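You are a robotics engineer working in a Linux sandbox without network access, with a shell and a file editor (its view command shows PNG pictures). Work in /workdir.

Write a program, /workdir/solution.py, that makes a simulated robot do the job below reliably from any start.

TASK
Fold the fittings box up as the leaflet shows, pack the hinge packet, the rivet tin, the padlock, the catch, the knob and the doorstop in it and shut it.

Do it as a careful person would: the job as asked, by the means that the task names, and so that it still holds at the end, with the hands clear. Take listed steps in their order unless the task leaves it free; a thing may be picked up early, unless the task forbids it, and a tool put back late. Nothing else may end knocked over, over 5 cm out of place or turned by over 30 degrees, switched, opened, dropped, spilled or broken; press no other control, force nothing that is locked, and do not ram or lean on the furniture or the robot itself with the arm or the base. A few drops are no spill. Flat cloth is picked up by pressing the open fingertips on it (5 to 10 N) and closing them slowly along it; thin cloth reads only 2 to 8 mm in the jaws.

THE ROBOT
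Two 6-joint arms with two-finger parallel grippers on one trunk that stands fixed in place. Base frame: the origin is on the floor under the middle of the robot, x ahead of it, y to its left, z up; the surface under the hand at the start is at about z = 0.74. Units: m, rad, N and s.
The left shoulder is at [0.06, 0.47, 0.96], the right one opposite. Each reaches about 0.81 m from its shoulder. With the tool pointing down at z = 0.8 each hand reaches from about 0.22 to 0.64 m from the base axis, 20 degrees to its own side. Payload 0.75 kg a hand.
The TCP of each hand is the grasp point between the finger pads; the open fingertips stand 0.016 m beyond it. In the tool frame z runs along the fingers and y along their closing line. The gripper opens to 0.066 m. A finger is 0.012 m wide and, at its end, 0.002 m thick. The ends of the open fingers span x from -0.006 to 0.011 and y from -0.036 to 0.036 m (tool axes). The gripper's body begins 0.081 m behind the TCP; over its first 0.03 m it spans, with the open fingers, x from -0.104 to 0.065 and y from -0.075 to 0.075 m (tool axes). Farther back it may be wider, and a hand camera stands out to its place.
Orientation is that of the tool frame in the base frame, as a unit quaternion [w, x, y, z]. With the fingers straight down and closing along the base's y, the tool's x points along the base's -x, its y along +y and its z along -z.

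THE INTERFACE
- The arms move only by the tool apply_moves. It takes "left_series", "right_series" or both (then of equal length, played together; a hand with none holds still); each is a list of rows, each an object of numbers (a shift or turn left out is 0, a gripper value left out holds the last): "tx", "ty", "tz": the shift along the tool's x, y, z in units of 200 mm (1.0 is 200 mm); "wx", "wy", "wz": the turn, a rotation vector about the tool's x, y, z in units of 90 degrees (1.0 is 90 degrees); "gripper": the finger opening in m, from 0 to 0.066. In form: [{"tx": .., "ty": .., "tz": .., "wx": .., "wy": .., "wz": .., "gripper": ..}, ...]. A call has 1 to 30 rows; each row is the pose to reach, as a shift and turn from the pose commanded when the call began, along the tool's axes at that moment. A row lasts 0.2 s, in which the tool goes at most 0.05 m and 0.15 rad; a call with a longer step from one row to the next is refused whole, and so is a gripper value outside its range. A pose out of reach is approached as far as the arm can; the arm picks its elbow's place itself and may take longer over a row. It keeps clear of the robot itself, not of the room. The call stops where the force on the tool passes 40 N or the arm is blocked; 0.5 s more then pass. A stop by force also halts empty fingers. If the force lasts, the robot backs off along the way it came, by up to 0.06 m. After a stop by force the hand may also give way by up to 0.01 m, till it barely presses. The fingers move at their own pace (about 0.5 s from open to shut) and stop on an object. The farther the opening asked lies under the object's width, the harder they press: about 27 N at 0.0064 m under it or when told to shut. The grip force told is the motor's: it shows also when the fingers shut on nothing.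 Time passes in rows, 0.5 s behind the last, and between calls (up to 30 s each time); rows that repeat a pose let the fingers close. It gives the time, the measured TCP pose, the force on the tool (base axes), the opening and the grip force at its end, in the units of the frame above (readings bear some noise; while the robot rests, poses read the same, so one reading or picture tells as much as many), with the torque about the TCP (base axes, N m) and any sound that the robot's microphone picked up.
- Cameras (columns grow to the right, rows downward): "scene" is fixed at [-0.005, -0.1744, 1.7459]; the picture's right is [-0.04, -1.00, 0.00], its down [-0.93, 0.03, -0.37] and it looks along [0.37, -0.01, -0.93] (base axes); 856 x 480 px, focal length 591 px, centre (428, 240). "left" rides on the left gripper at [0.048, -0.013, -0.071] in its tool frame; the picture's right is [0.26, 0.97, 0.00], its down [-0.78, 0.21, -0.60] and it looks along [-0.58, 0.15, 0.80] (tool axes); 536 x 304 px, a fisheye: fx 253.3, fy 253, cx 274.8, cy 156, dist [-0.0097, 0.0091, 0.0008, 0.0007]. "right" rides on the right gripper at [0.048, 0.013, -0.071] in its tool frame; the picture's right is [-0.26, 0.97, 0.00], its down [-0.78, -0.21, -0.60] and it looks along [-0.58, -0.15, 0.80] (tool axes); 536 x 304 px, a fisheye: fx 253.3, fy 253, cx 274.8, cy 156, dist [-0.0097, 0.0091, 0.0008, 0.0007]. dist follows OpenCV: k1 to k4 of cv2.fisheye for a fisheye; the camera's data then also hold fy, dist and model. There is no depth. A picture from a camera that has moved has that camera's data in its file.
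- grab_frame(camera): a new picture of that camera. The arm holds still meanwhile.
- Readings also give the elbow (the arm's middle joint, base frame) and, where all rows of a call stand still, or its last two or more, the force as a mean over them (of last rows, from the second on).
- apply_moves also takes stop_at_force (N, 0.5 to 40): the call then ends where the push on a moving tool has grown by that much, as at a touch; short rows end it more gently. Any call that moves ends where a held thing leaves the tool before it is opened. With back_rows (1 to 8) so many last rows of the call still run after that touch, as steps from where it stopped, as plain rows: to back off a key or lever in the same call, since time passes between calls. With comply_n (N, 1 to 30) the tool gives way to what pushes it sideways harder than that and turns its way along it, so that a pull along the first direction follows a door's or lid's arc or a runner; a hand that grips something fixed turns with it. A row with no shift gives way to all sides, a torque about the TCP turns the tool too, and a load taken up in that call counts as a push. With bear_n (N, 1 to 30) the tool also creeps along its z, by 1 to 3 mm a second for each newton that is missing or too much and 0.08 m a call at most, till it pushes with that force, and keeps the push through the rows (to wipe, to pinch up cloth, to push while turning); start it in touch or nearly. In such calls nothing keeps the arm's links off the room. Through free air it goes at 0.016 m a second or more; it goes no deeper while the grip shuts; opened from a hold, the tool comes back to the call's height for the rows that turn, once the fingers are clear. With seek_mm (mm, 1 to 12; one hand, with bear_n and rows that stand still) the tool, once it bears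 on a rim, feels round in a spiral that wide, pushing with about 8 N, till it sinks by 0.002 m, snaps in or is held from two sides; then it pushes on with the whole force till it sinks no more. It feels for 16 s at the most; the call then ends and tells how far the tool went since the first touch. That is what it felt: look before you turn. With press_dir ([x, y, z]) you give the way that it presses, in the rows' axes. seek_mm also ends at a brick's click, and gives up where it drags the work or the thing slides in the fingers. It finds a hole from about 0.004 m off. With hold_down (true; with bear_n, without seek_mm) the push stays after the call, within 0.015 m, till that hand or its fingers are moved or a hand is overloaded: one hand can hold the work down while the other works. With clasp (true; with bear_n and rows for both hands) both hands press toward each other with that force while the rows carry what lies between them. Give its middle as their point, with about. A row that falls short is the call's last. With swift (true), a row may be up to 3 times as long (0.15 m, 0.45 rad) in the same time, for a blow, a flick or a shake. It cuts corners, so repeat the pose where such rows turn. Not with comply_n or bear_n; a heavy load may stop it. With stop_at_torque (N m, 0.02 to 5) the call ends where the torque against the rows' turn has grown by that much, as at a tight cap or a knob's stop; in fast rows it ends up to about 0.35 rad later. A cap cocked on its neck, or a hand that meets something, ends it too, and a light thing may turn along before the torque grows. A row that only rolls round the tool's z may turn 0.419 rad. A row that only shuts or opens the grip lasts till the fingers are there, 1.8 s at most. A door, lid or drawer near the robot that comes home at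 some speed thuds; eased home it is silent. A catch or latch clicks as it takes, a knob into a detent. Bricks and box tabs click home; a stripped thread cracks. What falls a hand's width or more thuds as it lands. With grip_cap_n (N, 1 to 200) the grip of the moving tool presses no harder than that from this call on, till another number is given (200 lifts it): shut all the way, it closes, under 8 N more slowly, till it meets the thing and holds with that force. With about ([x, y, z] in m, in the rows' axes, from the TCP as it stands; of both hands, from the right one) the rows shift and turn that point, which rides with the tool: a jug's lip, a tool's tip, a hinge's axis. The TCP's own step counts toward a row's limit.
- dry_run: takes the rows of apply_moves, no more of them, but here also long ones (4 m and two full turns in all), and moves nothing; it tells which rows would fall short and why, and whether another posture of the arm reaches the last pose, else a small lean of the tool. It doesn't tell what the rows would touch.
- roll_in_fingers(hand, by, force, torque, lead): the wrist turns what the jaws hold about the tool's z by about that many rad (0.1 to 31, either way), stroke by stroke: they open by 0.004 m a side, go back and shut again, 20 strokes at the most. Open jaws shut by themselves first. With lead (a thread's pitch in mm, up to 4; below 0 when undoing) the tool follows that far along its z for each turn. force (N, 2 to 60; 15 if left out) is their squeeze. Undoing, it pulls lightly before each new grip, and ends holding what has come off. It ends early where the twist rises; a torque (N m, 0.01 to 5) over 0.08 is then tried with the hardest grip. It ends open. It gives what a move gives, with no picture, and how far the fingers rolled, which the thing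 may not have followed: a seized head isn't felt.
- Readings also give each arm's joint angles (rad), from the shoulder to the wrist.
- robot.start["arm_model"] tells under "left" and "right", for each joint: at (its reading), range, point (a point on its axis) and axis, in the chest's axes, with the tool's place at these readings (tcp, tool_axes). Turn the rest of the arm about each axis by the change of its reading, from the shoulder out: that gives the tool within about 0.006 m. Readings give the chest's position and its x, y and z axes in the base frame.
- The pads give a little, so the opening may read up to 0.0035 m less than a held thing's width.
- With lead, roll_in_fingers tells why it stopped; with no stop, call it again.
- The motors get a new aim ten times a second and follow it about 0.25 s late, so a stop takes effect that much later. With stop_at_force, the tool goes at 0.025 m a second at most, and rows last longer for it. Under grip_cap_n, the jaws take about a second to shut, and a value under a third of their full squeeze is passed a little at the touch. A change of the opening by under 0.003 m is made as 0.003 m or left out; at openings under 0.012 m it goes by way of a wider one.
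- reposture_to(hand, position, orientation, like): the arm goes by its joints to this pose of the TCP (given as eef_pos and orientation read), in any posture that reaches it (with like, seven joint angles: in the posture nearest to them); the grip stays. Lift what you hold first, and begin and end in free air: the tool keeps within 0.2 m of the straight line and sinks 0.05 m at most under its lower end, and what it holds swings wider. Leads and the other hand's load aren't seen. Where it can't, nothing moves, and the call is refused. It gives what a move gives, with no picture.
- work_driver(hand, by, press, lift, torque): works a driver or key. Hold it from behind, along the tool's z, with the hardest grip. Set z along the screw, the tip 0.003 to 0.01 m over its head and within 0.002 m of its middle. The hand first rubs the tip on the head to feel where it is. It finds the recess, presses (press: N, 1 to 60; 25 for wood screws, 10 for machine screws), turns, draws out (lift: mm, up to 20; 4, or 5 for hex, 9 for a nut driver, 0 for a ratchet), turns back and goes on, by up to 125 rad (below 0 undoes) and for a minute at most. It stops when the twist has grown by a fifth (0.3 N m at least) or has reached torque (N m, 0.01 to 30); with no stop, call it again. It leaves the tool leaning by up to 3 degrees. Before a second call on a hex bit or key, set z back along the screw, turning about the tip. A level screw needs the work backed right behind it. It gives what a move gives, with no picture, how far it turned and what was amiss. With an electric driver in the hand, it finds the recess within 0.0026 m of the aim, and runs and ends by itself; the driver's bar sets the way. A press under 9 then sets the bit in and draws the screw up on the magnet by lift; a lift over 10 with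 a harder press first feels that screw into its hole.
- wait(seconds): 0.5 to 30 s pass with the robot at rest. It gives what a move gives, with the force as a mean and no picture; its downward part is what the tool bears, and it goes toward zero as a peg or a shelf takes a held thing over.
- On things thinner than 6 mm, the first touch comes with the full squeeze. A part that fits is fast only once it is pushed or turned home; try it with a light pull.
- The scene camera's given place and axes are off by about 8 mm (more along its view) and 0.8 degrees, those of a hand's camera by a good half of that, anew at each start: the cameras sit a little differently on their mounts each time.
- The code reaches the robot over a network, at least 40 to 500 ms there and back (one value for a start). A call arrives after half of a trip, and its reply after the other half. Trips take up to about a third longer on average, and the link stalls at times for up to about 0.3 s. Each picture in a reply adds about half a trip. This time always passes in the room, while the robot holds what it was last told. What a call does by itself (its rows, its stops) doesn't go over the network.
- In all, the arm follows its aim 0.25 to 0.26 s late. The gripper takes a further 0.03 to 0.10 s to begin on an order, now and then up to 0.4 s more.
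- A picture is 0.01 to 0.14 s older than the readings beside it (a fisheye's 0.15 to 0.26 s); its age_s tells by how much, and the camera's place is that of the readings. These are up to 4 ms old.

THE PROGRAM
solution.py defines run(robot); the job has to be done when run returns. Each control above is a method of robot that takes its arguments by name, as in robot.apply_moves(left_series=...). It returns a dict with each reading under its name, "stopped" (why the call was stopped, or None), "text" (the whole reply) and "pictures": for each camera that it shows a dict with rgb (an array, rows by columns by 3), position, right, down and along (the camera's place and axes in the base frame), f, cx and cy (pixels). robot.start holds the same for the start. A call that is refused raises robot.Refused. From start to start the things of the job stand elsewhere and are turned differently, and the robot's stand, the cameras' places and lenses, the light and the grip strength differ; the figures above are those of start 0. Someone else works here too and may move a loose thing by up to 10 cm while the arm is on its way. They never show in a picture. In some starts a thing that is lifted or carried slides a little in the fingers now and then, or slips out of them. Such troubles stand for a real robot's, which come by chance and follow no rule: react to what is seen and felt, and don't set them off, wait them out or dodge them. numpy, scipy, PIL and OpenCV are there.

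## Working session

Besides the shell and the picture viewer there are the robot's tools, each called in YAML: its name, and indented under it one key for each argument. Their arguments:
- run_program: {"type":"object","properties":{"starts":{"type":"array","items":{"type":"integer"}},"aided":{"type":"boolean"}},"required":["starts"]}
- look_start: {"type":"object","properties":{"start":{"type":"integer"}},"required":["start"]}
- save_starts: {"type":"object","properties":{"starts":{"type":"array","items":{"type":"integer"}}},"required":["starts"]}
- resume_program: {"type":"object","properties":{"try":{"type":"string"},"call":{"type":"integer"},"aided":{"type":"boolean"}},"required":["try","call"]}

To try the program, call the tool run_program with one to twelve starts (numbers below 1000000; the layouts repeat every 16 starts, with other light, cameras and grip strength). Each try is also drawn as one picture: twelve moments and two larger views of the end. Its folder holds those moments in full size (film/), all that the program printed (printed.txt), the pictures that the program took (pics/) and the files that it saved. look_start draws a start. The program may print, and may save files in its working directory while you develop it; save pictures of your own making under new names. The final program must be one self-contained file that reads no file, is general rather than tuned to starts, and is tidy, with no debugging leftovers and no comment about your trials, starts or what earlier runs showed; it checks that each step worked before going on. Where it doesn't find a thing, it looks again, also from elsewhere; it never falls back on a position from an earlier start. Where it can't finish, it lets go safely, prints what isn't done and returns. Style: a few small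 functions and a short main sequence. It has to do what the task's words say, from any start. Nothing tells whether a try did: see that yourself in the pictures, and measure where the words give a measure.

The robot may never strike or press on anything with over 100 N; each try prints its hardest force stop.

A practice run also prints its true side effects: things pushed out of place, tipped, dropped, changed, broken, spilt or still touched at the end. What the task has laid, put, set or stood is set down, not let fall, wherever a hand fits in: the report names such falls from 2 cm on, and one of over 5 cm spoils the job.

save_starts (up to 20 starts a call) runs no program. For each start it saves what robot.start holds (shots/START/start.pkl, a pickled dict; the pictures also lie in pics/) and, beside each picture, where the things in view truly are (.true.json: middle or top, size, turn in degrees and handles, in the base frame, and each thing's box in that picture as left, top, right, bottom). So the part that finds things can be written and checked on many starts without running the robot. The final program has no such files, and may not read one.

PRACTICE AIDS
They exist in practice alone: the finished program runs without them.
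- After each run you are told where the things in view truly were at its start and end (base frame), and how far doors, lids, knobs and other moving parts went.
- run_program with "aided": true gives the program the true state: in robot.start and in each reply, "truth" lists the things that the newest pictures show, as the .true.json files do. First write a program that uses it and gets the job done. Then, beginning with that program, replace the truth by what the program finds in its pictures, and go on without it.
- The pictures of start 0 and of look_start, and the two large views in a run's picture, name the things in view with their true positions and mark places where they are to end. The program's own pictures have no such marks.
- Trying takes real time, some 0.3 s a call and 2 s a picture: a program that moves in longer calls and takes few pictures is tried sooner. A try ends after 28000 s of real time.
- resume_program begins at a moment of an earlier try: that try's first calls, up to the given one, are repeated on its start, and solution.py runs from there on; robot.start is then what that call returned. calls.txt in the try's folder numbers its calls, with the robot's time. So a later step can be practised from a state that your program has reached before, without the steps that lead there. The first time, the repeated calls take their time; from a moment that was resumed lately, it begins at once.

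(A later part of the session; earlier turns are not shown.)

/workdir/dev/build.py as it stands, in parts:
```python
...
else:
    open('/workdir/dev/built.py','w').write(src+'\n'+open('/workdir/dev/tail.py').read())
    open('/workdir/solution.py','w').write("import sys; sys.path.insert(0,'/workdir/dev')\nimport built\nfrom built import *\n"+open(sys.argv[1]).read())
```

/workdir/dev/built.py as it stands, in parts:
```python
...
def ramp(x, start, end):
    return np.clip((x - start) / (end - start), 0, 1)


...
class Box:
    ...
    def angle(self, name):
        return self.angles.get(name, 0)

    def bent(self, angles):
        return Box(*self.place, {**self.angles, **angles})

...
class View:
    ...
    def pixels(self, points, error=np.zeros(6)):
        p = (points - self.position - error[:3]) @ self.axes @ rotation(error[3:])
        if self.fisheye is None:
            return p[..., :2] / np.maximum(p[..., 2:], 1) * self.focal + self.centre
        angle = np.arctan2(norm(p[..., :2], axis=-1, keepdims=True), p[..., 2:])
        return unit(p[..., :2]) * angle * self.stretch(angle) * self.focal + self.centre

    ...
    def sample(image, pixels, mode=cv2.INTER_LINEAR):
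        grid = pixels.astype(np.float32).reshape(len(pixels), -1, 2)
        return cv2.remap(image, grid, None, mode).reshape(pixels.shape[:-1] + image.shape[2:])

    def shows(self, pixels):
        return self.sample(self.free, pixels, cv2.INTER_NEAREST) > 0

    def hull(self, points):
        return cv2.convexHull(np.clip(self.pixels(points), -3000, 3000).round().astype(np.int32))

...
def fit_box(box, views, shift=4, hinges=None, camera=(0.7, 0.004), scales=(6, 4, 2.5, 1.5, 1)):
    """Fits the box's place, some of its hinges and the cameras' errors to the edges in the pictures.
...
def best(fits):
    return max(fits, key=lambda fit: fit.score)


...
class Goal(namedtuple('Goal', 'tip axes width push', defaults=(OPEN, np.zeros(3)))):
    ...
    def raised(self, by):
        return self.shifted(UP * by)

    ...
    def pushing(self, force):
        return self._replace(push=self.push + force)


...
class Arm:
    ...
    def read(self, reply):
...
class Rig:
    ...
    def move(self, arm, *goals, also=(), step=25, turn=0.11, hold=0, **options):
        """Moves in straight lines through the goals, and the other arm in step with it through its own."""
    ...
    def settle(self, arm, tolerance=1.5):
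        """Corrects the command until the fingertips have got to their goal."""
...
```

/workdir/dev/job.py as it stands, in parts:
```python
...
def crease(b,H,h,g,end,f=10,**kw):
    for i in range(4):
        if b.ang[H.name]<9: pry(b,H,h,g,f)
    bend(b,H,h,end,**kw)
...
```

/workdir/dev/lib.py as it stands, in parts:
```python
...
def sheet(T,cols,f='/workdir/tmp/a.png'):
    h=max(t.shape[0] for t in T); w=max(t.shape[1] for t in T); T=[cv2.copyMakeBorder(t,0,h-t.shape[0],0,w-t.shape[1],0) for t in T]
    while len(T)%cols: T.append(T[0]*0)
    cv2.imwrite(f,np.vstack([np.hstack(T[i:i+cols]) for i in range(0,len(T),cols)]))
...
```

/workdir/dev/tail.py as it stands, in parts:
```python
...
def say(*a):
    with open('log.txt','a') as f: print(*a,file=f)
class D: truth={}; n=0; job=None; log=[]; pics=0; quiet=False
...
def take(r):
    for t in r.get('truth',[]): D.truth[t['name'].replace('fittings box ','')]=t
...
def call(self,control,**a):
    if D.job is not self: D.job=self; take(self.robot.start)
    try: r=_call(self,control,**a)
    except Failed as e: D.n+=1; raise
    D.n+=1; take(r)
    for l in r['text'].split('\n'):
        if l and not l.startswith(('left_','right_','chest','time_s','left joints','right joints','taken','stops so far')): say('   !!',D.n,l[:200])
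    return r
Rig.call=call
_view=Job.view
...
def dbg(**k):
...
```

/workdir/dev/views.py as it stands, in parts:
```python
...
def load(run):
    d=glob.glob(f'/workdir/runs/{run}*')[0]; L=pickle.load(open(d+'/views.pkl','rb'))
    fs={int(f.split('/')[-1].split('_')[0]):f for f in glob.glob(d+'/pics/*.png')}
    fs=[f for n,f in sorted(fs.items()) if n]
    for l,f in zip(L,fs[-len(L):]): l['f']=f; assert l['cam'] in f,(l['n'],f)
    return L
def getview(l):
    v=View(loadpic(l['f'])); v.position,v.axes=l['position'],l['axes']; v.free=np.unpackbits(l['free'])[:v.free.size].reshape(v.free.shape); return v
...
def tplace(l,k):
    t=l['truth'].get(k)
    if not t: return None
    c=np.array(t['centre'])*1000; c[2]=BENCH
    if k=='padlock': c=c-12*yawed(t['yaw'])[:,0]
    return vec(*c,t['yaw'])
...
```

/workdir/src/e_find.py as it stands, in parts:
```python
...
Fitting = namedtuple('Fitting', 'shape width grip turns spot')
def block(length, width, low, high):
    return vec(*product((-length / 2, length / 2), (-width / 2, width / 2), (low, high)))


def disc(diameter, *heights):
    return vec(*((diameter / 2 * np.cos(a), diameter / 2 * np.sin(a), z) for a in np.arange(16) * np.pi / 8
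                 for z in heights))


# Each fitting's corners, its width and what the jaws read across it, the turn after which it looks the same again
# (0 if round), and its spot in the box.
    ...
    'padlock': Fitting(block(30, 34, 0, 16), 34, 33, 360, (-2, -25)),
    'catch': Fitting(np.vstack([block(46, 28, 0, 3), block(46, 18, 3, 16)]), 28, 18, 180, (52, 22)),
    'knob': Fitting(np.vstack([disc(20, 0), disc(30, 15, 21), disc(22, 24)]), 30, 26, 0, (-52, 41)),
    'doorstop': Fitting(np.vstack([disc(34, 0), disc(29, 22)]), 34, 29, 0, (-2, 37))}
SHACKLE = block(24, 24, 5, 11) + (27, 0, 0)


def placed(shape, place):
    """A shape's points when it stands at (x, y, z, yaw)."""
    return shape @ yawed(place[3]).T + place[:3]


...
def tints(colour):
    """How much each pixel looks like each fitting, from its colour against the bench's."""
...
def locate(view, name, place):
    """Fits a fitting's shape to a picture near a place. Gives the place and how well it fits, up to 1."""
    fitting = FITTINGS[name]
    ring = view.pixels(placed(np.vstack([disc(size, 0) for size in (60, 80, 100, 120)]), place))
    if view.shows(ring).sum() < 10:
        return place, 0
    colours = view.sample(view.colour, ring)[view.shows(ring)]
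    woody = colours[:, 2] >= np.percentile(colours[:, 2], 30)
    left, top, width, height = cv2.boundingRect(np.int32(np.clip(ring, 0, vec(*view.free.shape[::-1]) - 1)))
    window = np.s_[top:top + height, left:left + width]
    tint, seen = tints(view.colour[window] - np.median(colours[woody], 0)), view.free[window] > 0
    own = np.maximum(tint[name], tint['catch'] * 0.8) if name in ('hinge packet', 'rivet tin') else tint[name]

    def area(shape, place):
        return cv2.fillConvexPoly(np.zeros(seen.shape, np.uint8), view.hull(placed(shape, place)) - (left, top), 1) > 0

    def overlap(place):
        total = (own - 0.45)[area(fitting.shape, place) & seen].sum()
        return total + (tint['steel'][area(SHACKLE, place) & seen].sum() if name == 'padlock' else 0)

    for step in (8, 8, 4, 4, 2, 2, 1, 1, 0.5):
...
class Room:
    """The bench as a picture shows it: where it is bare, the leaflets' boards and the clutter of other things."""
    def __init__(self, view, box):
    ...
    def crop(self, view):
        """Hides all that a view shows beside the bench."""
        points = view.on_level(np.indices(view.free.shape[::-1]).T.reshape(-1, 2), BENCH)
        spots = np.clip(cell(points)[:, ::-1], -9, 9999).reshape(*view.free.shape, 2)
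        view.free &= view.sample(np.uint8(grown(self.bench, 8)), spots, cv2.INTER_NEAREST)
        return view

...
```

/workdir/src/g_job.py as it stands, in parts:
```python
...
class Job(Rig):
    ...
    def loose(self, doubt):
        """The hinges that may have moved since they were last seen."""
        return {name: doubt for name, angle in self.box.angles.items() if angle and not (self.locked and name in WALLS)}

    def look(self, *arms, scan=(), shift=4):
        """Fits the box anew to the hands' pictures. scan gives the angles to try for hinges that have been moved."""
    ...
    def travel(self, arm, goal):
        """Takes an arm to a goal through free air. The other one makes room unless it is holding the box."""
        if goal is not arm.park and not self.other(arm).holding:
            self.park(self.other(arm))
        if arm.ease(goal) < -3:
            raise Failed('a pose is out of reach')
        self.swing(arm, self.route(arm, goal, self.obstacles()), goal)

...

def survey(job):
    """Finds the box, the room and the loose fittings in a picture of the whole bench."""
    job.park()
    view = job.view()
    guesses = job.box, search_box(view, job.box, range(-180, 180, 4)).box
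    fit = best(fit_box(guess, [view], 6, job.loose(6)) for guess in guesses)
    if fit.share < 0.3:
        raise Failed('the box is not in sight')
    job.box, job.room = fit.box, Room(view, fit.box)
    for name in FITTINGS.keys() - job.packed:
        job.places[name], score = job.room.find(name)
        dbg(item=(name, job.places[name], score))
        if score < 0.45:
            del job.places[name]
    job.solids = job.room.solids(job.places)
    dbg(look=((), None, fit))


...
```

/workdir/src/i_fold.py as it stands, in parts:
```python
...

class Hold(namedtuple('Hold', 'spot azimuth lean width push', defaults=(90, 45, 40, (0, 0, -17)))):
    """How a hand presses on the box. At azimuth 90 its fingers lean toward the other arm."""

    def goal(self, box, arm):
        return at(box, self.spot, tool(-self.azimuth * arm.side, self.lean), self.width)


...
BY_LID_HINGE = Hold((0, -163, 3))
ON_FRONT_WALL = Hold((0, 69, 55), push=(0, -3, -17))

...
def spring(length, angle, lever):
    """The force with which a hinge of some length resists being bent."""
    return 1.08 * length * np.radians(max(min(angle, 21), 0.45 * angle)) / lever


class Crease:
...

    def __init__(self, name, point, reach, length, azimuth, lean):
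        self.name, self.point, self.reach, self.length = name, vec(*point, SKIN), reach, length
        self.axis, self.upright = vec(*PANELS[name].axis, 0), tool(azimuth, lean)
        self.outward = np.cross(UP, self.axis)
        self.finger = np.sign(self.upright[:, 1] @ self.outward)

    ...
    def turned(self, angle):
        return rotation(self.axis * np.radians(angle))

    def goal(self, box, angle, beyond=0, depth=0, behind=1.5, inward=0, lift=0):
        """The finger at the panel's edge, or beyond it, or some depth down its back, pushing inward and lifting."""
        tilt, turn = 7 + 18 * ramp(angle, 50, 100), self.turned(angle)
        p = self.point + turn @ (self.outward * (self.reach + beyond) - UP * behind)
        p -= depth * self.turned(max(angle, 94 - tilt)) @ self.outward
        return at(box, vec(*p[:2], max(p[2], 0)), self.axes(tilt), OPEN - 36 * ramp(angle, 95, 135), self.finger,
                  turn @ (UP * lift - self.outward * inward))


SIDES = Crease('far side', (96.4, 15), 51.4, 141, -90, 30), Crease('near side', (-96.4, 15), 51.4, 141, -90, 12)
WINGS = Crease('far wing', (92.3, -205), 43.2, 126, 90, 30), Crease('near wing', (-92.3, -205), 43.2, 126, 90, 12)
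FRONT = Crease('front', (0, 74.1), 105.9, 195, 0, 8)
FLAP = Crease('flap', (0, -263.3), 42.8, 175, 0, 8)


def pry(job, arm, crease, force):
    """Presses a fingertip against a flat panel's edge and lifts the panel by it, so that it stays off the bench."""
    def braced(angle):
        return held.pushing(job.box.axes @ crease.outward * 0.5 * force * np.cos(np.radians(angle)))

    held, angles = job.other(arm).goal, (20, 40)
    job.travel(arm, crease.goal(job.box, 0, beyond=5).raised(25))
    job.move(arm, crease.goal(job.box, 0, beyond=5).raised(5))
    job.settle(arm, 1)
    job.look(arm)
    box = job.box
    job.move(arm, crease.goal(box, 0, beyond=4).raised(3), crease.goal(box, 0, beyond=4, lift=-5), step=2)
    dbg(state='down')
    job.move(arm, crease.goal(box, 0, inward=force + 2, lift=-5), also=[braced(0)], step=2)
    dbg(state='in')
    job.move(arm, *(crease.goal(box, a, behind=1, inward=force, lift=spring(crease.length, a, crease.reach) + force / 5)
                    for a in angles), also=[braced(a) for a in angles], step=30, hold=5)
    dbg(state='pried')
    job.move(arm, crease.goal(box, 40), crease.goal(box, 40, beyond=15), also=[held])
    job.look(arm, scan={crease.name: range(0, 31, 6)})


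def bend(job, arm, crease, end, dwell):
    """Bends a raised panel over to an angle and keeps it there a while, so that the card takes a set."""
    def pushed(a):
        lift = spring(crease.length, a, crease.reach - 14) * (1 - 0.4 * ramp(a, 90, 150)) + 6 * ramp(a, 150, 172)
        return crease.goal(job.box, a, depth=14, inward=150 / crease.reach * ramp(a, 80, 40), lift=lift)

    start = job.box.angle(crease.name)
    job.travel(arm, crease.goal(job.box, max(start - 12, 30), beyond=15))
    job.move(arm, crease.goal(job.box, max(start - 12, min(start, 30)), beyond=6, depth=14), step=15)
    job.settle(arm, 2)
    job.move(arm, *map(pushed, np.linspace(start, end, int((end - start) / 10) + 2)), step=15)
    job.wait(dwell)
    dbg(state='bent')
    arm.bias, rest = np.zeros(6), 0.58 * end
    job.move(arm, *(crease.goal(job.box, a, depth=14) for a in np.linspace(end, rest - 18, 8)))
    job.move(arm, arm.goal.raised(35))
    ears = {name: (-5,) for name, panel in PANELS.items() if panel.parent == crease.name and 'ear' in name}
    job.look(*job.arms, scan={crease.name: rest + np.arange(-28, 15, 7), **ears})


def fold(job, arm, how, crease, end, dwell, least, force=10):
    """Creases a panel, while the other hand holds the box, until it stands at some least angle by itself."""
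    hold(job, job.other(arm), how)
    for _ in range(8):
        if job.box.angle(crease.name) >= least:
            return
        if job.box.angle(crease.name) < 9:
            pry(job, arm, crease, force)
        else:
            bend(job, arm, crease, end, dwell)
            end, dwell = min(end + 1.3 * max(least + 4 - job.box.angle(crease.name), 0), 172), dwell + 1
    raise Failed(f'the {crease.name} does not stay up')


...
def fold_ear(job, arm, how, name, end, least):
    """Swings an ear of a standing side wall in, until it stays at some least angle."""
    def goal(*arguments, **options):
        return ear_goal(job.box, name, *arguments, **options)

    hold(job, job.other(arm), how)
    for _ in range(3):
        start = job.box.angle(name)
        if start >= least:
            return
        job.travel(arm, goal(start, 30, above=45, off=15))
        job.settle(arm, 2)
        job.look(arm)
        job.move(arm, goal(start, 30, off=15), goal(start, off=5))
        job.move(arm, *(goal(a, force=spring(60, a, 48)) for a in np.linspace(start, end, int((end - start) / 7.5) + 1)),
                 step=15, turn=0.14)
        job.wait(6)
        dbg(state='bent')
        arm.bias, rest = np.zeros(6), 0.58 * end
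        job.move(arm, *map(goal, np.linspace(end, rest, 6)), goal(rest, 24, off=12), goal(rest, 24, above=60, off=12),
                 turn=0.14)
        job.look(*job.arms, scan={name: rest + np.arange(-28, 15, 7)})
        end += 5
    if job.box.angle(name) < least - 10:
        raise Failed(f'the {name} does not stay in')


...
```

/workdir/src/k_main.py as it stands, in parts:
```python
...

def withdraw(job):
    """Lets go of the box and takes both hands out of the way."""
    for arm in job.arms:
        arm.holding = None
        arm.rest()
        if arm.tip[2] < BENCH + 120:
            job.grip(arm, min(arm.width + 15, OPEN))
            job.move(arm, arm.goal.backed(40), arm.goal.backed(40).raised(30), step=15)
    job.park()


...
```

View /workdir/runs/063_start5/film.png

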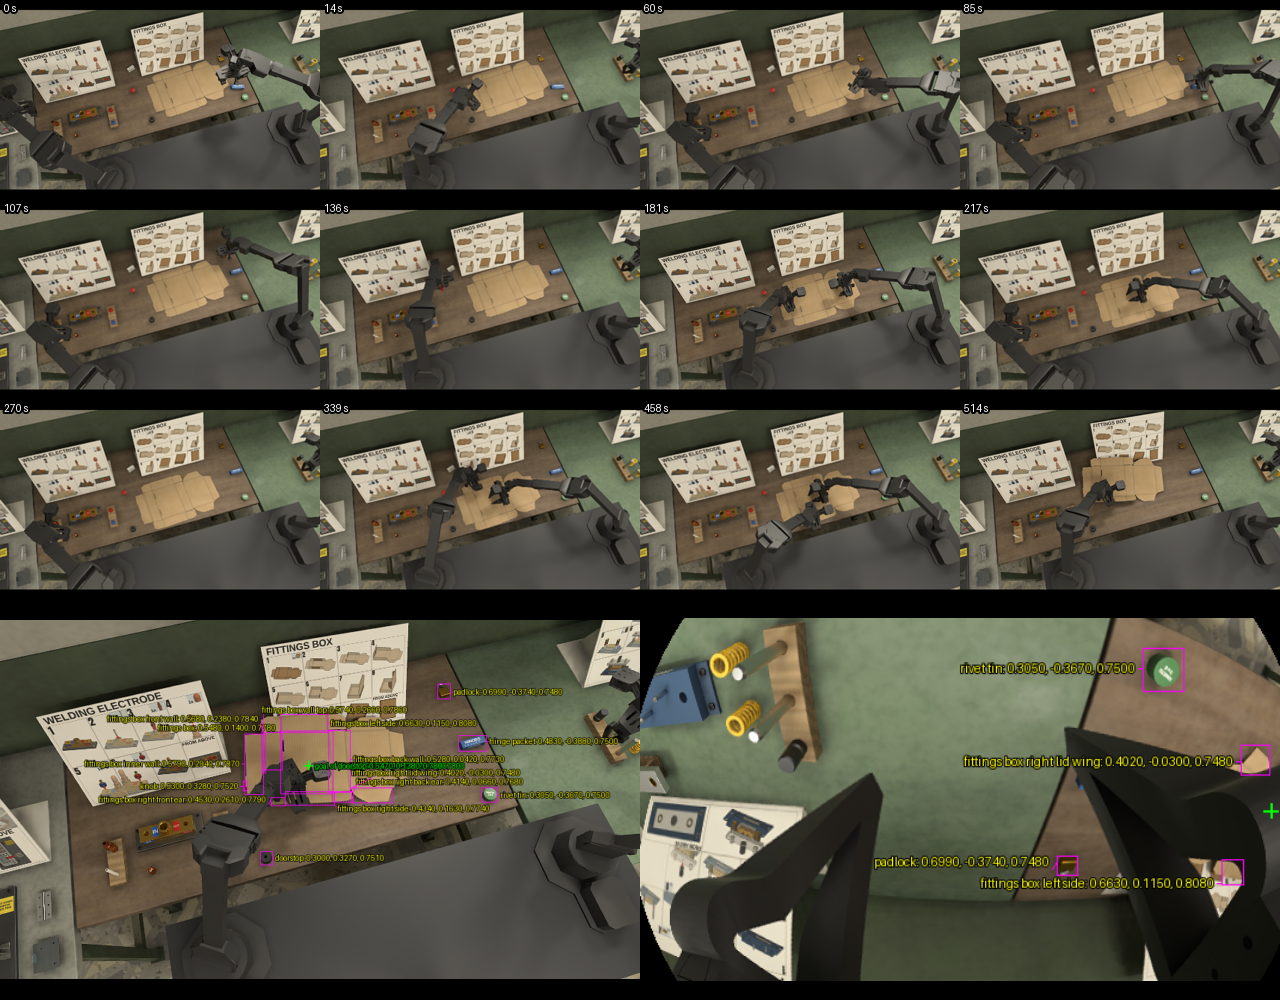

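```bash
cd /workdir && cat > dev/t.py <<'E'
from views import *
L=load('062_start8'); S=[l for l in L if l['cam']=='scene' and l['n']<=41][-1]; room=Room(getview(S),Box(*S['fit'][0])); T=[]
for l in L:
    if l['n'] in(39,47):
        k='catch'; v=getview(l); room.crop(v); p,s=locate(v,k,l['places'][k]); print(p-tplace(l,k),s)
        ring=v.pixels(placed(np.vstack([disc(size,0) for size in (60,80,100,120)]),p)); c=v.sample(v.colour,ring)[v.shows(ring)]; w=np.median(c[c[:,2]>=np.percentile(c[:,2],30)],0)
        t=tints(v.colour-w)[k]; im=np.clip(v.rgb[...,::-1],0,255).astype(np.uint8).copy(); im[v.free==0,0]=140
        tt=cv2.cvtColor(np.uint8(t*255),cv2.COLOR_GRAY2BGR)
        for a in(im,tt):
            cv2.polylines(a,[v.hull(placed(FITTINGS[k].shape,p))],True,(0,0,255)); cv2.polylines(a,[v.hull(placed(FITTINGS[k].shape,tplace(l,k)))],True,(0,255,0))
            T.append(cv2.resize(cv2.rotate(a,cv2.ROTATE_180)[150:,170:370],None,fx=2,fy=2))
        d=cv2.rotate(v.colour-w+np.float32((0,.22,.13)),cv2.ROTATE_180); print(d[195:290:8,245] if l['n']==39 else '')
sheet(T,4)
E
python3 dev/t.py
```

```text
[-14.5  -4.    0.    9. ] 0.59856594
[[ 0.27  0.13  0.07]
 [ 0.46  0.06  0.04]
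 [ 0.94  0.02 -0.  ]
 [ 0.9   0.02  0.  ]
 [ 0.92  0.01 -0.  ]
 [ 0.96  0.01  0.  ]
 [ 0.93  0.01 -0.  ]
 [ 0.73  0.03  0.01]
 [ 0.03  0.13  0.07]
 [-0.05  0.14  0.07]
 [-0.48  0.2   0.08]
 [-0.23  0.22  0.11]]
[-17.   -5.5   0.  188. ] 0.53789556
```

View /workdir/tmp/a.png

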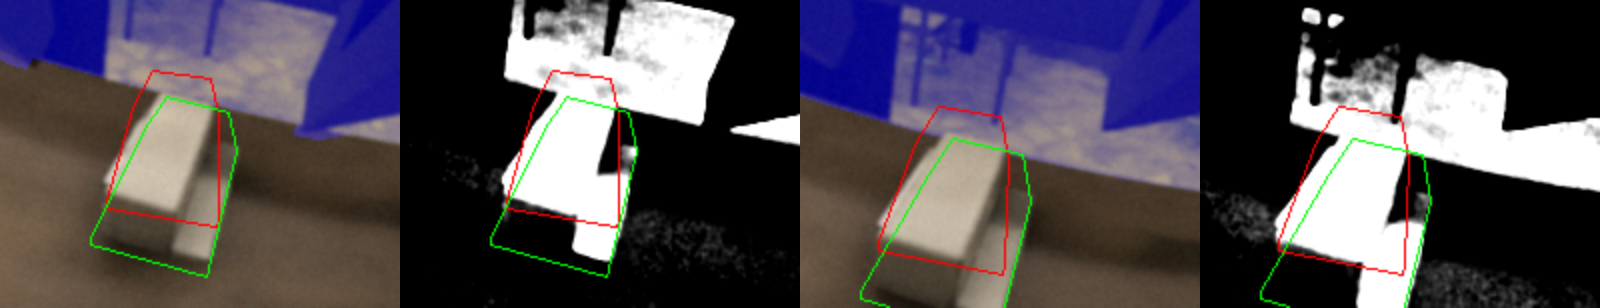

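```bash
cd /workdir && python3 - <<'E'
s=open('src/e_find.py').read()
s=s.replace("""    'catch': Fitting(np.vstack([block(46, 28, 0, 3), block(46, 18, 3, 16)]), 28""","""    'catch': Fitting(np.vstack([block(46, 28, 0, 3), RIDGE]), 28""")
s=s.replace("SHACKLE = block(24, 24, 5, 11) + (27, 0, 0)\n","")
s=s.replace("# Each fitting's corners","SHACKLE, RIDGE = block(24, 24, 5, 11) + (27, 0, 0), block(46, 18, 3, 16)\n# Each fitting's corners")
s=s.replace('''    def overlap(place):
        total = (own - 0.45)[area(fitting.shape, place) & seen].sum()
        return total + (tint['steel'][area(SHACKLE, place) & seen].sum() if name == 'padlock' else 0)
''','''    def shaded(place):
        return area(RIDGE, place) & ~area(RIDGE[1::2], place) if name == 'catch' else ~seen

    def overlap(place):
        body, dim = area(fitting.shape, place) & seen, shaded(place)
        total = (own - 0.45)[body & ~dim].sum() + 0.25 * own[body & dim].sum()
        return total + (tint['steel'][area(SHACKLE, place) & seen].sum() if name == 'padlock' else 0)
''')
s=s.replace("""        return place, 0
    return place, min(""","""        return place, 0
    body &= ~shaded(place)
    return place, min(""")
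open('src/e_find.py','w').write(s)

s=open('src/i_fold.py').read()
a=s.index('def pry('); b=s.index('def bend(')
s=s[:a]+'''def pry(job, arm, crease, force):
    """Presses a fingertip against a flat panel's edge and lifts the panel by it, so that it stays off the bench."""
    def goal(angle, **options):
        return crease.goal(job.box, angle, scoop=crease.scoop, **options)

    def braced(angle):
        return held.pushing(job.box.axes @ crease.outward * 0.5 * force * np.cos(np.radians(angle)))

    held, angles = job.other(arm).goal, (10, 20, 30, 38)
    job.travel(arm, goal(0, beyond=5).raised(25))
    job.move(arm, goal(0, beyond=5).raised(7))
    job.settle(arm, 1)
    job.look(arm)
    job.box.angles[crease.name] = 1
    job.move(arm, goal(0, beyond=4).raised(3), goal(0, beyond=4, lift=-5), step=2)
    job.move(arm, goal(0, inward=force, lift=-3), goal(0, inward=force, lift=-1), also=[braced(0)], step=2)
    job.move(arm, *(goal(a, behind=1, inward=force * (1 - a / 100), lift=spring(crease.length, a, crease.reach) + 1)
                    for a in angles), also=[braced(a) for a in angles], step=30, hold=5)
    dbg(state='pried')
    job.move(arm, goal(38), goal(38, beyond=15), also=[held])
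    job.look(arm, scan={crease.name: range(1, 32, 6)})


'''+s[b:]
s=s.replace("""    def __init__(self, name, point, reach, length, azimuth, lean):
        self.name, self.point, self.reach, self.length = name, vec(*point, SKIN), reach, length
""","""    def __init__(self, name, point, reach, length, azimuth, lean, scoop=7):
        self.name, self.point, self.reach, self.length, self.scoop = name, vec(*point, SKIN), reach, length, scoop
""")
s=s.replace("crease.goal(job.box, angle, scoop=crease.scoop, **options)","crease.goal(job.box, angle, **options)")
s=s.replace("tilt, turn = 7 + 18 * ramp(angle, 50, 100), self.turned(angle)","tilt, turn = np.interp(angle, (50, 100), (self.scoop, 25)), self.turned(angle)")
s=s.replace("105.9, 195, 0, 8)","105.9, 195, 0, 8, 18)").replace("42.8, 175, 0, 8)","42.8, 175, 0, 8, 12)").replace("141, -90, 12)","141, -90, 12, 12)").replace("126, 90, 12)","126, 90, 12, 12)")
s=s.replace("if job.box.angle(crease.name) < 9:","if crease.reach * np.radians(job.box.angle(crease.name)) < 7:")
s=s.replace("scan={crease.name: rest + np.arange(-28, 15, 7), **ears}","scan={crease.name: (start, *rest + np.arange(-28, 15, 7)), **ears}")
s=s.replace("scan={name: rest + np.arange(-28, 15, 7)}","scan={name: (start, *rest + np.arange(-28, 15, 7))}")
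s=s.replace("        job.move(arm, goal(start, 30, off=15), goal(start, off=5))\n","        job.box.angles[name] = start = job.box.angle(name) or 1\n        job.move(arm, goal(start, 30, off=15), goal(start, off=5))\n")
s=s.replace("defaults=(90, 45, 40, (0, 0, -17))","defaults=(90, 45, 40, (0, 0, -15))").replace("push=(0, -3, -17)","push=(0, -3, -15)")
open('src/i_fold.py','w').write(s)

s=open('src/g_job.py').read()
s=s.replace('''    fit = best(fit_box(guess, [view], 6, job.loose(6)) for guess in guesses)
''','''    fit = best(fit_box(guess, [view], 6, job.loose(6)) for guess in guesses)
    for name in job.loose(6) if upset else ():
        guesses = [fit.box.bent({name: angle}) for angle in range(1, 100, 14)]
        other = best(fit_box(guess, [view], 3, {**job.loose(3), name: 7}, scales=(3, 1.5, 1)) for guess in guesses)
        fit = other if other.score > fit.score + 2 else fit
''').replace("def survey(job):","def survey(job, upset=False):")
open('src/g_job.py','w').write(s)
s=open('src/k_main.py').read()
s=s.replace("""                withdraw(job)
                survey(job)""","""                withdraw(job)
                survey(job, upset=True)""")
open('src/k_main.py','w').write(s)
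t=open('dev/tail.py').read()
t=t.replace("    D.n+=1; take(r)\n","""    D.n+=1; take(r)
    for h in('left','right'):
        F=r.get(h+'_wrist_force')
        if F is not None and norm(F)>30 and control=='apply_moves': say('   force',D.n,h,np.round(F),sys._getframe(3).f_code.co_name)
""")
open('dev/tail.py','w').write(t)
E
python3 dev/t.py | grep -v '^ \[' ; cat dev/ev4.py | head -20; python3 dev/ev4.py 2>&1 | grep catch | head -12
```

```text
[-3.  -1.5  0.   4. ] 0.7841385
[[ 0.3   0.11  0.06]
[ -2.   -3.5   0.  182. ] 0.56550014

from ev3 import *
T=[]; rng=np.random.default_rng(0)
for r in RUNS:
    L=load(r); S=[i for i,l in enumerate(L) if l['cam']=='scene']; o=r
    for l in L[S[2]+1:]:
        if l['cam']=='scene': continue
        tip=l['arms'][l['cam']]['tip']; k=min(FITTINGS,key=lambda k:norm(tplace(l,k)[:2]-tip[:2])); c=tplace(l,k); v=getview(l); m=FITTINGS[k].turns
        R=[locate(v,k,c+np.r_[rng.normal(0,8,2),0,40]) for _ in range(4)]; p,s=R[0]; P=np.array([p for p,_ in R])
        o+=f" | {k[:3]} {min(s for _,s in R):.2f} {norm(p[:2]-c[:2]):.0f}~{np.ptp(P[:,:2],axis=0).max():.0f} {max(abs((P[:,3]-c[3]+m/2)%m-m/2)) if m else 0:.0f}"
        im=v.rgb[...,::-1].astype(np.uint8).copy(); cv2.polylines(im,[v.hull(placed(FITTINGS[k].shape,p))],True,(0,255,0),1)
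        x0,y0=np.clip(v.pixels(p[:3]+UP*10)-(90,70),0,(536-180,304-140)).astype(int); T.append(label(im[y0:y0+140,x0:x0+180].copy(),f'{s:.2f}'))
    print(o)
sheet(T,9)
```

```bash
cd /workdir && ls src dev runs | head -150 && wc -l src/*.py && cat src/a_*.py src/b_*.py
```

```text
dev:
__pycache__
an10.py
an10b.py
an10c.py
build.py
built.py
cal.pkl
ctl.py
data.py
design.py
ev1.py
ev2.py
ev3.py
ev4.py
ev5.py
fric.py
job.py
kin.py
lib.py
m1.py
m2.py
mos.py
old.py
ov.py
p.sh
reach.py
reach2.py
rect.py
shots.py
stiff.py
t.py
tail.py
tops.py
views.py
vis.py
zoom.py

runs:
002_start15
003_start15
004_start15
005_start5
006_start5
007_start5
008_start5
009_start3
010_start12
010_start25
010_start3
011_start3
012_start3
013_start3
014_start3
015_start3
016_start3
017_start3
018_start3
019_start3
020_start3
021_start3
022_start3
023_start3
024_start3
025_start3
026_start3
027_start3
028_start3
029_start3
030_start3
031_start3
032_start3
033_start3
034_start3
035_start3
036_start3
037_start3
038_start3
039_start3
040_start3
041_start3
042_start3
043_start3
044_start3
045_start3
046_start3
047_start3
048_start3
049_start3
050_start3
051_start3
052_start3
053_start3
054_start3
055_start3
056_start3
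057_start3
058_start3
059_start0
059_start7
060_start1
060_start10
060_start2
060_start4
060_start6
060_start8
060_start9
061_start0
061_start3
062_start0
062_start3
062_start5
062_start8
063_start1
063_start3
063_start5

src:
a_geom.py
b_box.py
c_view.py
d_arm.py
e_find.py
f_rig.py
g_job.py
h_carry.py
i_fold.py
j_lid.py
k_main.py
   71 src/a_geom.py
  135 src/b_box.py
  151 src/c_view.py
  148 src/d_arm.py
  208 src/e_find.py
  146 src/f_rig.py
  165 src/g_job.py
  126 src/h_carry.py
  294 src/i_fold.py
  117 src/j_lid.py
  119 src/k_main.py
 1680 total
"""Folds the fittings box, packs the six fittings in it and shuts it.

Lengths are in mm, forces in N and angles in degrees (joint angles in rad). The box's own frame has its origin on
the bench under the middle of its base, u toward the far side wall and v toward the front wall.
"""
import re
from collections import namedtuple
from copy import deepcopy
from itertools import product

import cv2
import numpy as np
from numpy.linalg import norm
from scipy.optimize import least_squares
from scipy.spatial import cKDTree
from scipy.spatial.transform import Rotation

BENCH = 740.0


class Failed(Exception):
    """A step could not be done."""


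# ---------------------------------------------------------------- geometry

def vec(*values):
    return np.array(values, float)


UP = vec(0, 0, 1)


def unit(v):
    return v / (norm(v, axis=-1, keepdims=True) + 1e-12)


def ramp(x, start, end):
    return np.clip((x - start) / (end - start), 0, 1)


def rotation(vector):
    return cv2.Rodrigues(np.asarray(vector, float))[0]


def rotation_vector(R):
    return Rotation.from_matrix(R).as_rotvec()


def about(axis, radians):
    R, j, k = np.eye(3), (axis + 1) % 3, (axis + 2) % 3
    R[j, j] = R[k, k] = np.cos(radians)
    R[k, j], R[j, k] = np.sin(radians), -np.sin(radians)
    return R


def yawed(degrees):
    return about(2, np.radians(degrees))


def tool(azimuth, lean):
    """Tool axes with the fingers leaning from straight down toward the azimuth and closing across it."""
    return yawed(azimuth) @ about(1, -np.radians(lean)) @ np.diag([-1., 1, -1])


def inside(polygon, points):
    x, y, a, b = points[:, :1], points[:, 1:2], polygon, np.roll(polygon, -1, 0)
    slope = (b[:, 0] - a[:, 0]) / (b[:, 1] - a[:, 1] + 1e-9)
    return (((a[:, 1] > y) != (b[:, 1] > y)) & (x < a[:, 0] + (y - a[:, 1]) * slope)).sum(1) % 2 == 1


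# ---------------------------------------------------------------- the box

Panel = namedtuple('Panel', 'parent hinge axis outline')
SKIN = 1.5  # half the card's thickness; the hinges lie half way through it


def mirrored(points, su=1, sv=1):
    return np.array(points, float)[::su * sv] * (su, sv)


def symmetric(*half):
    return np.vstack([half, mirrored(half, -1)])


def make_panels():
    """The blank's panels, each after its parent, with counter-clockwise outlines."""
    panels = {
        'base': Panel(None, (0, 0), (1, 0), symmetric((96.4, -74.1), (96.4, 74.1))),
        'front': Panel('base', (0, 74.1), (1, 0), symmetric((97.7, 74.1), (97.7, 125.2))),
        'top': Panel('front', (0, 125.2), (1, 0), symmetric((93.7, 125.2), (93.7, 131.9))),
        'inner': Panel('top', (0, 131.9), (1, 0),
                       symmetric((93.7, 131.9), (90.8, 180), (71, 180), (69, 183), (38, 183), (36, 180))),
        'back': Panel('base', (0, -74.1), (-1, 0), symmetric((96.3, -125), (96.3, -74.1))),
        'lid': Panel('back', (0, -125), (-1, 0), symmetric((92.3, -263.3), (92.3, -125))),
        'flap': Panel('lid', (0, -263.3), (-1, 0), symmetric((75.7, -306.1), (87.7, -263.3)))}
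    side = [(96.4, -70.7), (147.8, -70.7), (147.8, 70.7), (96.4, 70.7)]
    ear = [(99.4, 70.7), (145.9, 70.7), (145.9, 110), (136, 129.7), (99.4, 129.7)]
    wing = [(92.3, -131), (92.3, -257), (135.5, -241), (135.5, -178), (121, -152.5), (112, -142.5), (101, -134)]
    for s, name in ((1, 'far'), (-1, 'near')):
        panels[name + ' side'] = Panel('base', (96.4 * s, 0), (0, -s), mirrored(side, s))
        panels[name + ' front ear'] = Panel(name + ' side', (0, 70.7), (1, 0), mirrored(ear, s))
        panels[name + ' back ear'] = Panel(name + ' side', (0, -70.7), (-1, 0), mirrored(ear, s, -1))
        panels[name + ' wing'] = Panel('lid', (92.3 * s, 0), (0, -s), mirrored(wing, s))
    return panels


PANELS = make_panels()
INDEX = {name: i for i, name in enumerate(PANELS)}
SLOTS = [mirrored([(35, 65.2), (35, 69.7), (71, 69.7), (71, 65.2)], s) for s in (1, -1)]


def sample_borders(step=4):
    """Points on the panels' borders: place, direction, panel, and the hinge there (0 at a cut edge)."""
    rows = []
    for i, outline in [*enumerate(p.outline for p in PANELS.values()), *((0, slot) for slot in SLOTS)]:
        for a, b in zip(outline, np.roll(outline, -1, 0)):
            n, t = int(norm(b - a) / step), unit(b - a)
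            points = a + np.outer((np.arange(n) + 0.5) / max(n, 1), b - a)
            hinge = np.zeros(n)
            for k, other in enumerate(PANELS.values()):
                hinge[inside(other.outline, points + 0.3 * vec(t[1], -t[0])) & (k != i)] = max(i, k)
            rows += [(*p, 0, *t, 0, i, h) for p, h in zip(points, hinge) if n > 1]
    rows = np.array(rows)
    return rows[:, :3], rows[:, 3:6], rows[:, 6].astype(int), rows[:, 7].astype(int)


BORDER, BORDER_DIR, BORDER_PANEL, BORDER_HINGE = sample_borders()
RIM, OUTLINE, FLUTES = range(3)  # edges in a picture: a face ends, the card ends, or its cut edge is in view
GRID = vec(*product(range(-145, 150, 10), range(-303, 190, 10), [0]))
FACES = [GRID[inside(p.outline, GRID)] for p in PANELS.values()]


class Box:
    """Where the box lies, and how far each of its hinges is bent."""

    def __init__(self, x, y, yaw=0, angles=None):
        self.place, self.angles = vec(x, y, yaw), dict(angles or {})

    @property
    def axes(self):
        return yawed(self.place[2])

    def point(self, p):
        return vec(*self.place[:2], BENCH) + np.asarray(p, float) @ self.axes.T

    def local(self, p):
        return (p - vec(*self.place[:2], BENCH)) @ self.axes

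    def angle(self, name):
        return self.angles.get(name, 0)

    def bent(self, angles):
        return Box(*self.place, {**self.angles, **angles})

    def frames(self):
        """Each panel's axes and origin in the box's frame."""
        R, t = [np.eye(3)], [UP * SKIN]
        for name, panel in list(PANELS.items())[1:]:
            turn = rotation(vec(*panel.axis, 0) * np.radians(self.angle(name)))
            hinge, k = vec(*panel.hinge, 0), INDEX[panel.parent]
            R.append(R[k] @ turn)
            t.append(t[k] + R[k] @ (hinge - turn @ hinge))
        return np.array(R), np.array(t)

    def on(self, panel, p, angles):
        """Where a point of the flat blank gets to with its panel at these angles, and that panel's axes."""
        R, t = self.bent(angles).frames()
        return R[INDEX[panel]] @ vec(*p) + t[INDEX[panel]], R[INDEX[panel]]

    def carry(self, panels, points):
        R, t = self.frames()
        return self.point(np.einsum('nij,nj->ni', R[panels], points) + t[panels])

    def surface(self):
        panels = np.concatenate([BORDER_PANEL] + [[i] * len(face) for i, face in enumerate(FACES)]).astype(int)
        return self.carry(panels, np.vstack([BORDER] + FACES))

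    def edges(self, eye):
        """The border points that an eye sees: their numbers, their places on the panels, and their kinds."""
        R, t = self.frames()
        eye = self.local(eye)
        eyes = np.einsum('kji,kj->ki', R, eye - t)
        sight = unit(eyes[BORDER_PANEL] - BORDER)
        outward = np.cross(BORDER_DIR, UP)
        away = unit(np.cross(BORDER_DIR, sight)) * np.sign(sight[:, 2:])
        sharp = np.abs([90] + [self.angle(name) for name in list(PANELS)[1:]])[BORDER_HINGE] > 35
        facing = (outward * sight).sum(1) * (BORDER_HINGE == 0) * (R[BORDER_PANEL, 2, 2] < 0.97)
        width = facing / norm(eyes[BORDER_PANEL] - BORDER, axis=1) * 2 * SKIN
        found = []
        for kind, shown, face, probe in ((RIM, sharp & (abs(sight[:, 2]) > 0.12), np.sign(sight[:, 2]), -outward),
                                         (OUTLINE, sharp, np.sign(away[:, 2]), away),
                                         (FLUTES, width > 0.009, 0 * width, outward)):
            ids = np.flatnonzero(shown)
            places, panel = BORDER[ids] + np.outer(face[ids] * SKIN, UP), BORDER_PANEL[ids]
            probes = np.einsum('nij,nj->ni', R[panel], places + probe[ids]) + t[panel]
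            clear = np.ones(len(ids), bool)
            for k, other in enumerate(PANELS.values()):
                p, level = (probes - t[k]) @ R[k], SKIN * np.sign(eyes[k, 2])
                behind = (p[:, 2] - level) * np.sign(level) < -0.5
                hits = p + (eyes[k] - p) * ((level - p[:, 2]) / (eyes[k, 2] - p[:, 2] + 1e-9))[:, None]
                backdrop = (kind == OUTLINE) & (abs(p[:, 2]) < abs(eyes[k, 2]))
                test = np.flatnonzero(clear & (panel != k) & (behind | backdrop))
                clear[test[inside(other.outline, hits[test])]] = False
            found.append((ids[clear], places[clear], np.full(clear.sum(), kind)))
        return [np.concatenate(part) for part in zip(*found)]
```

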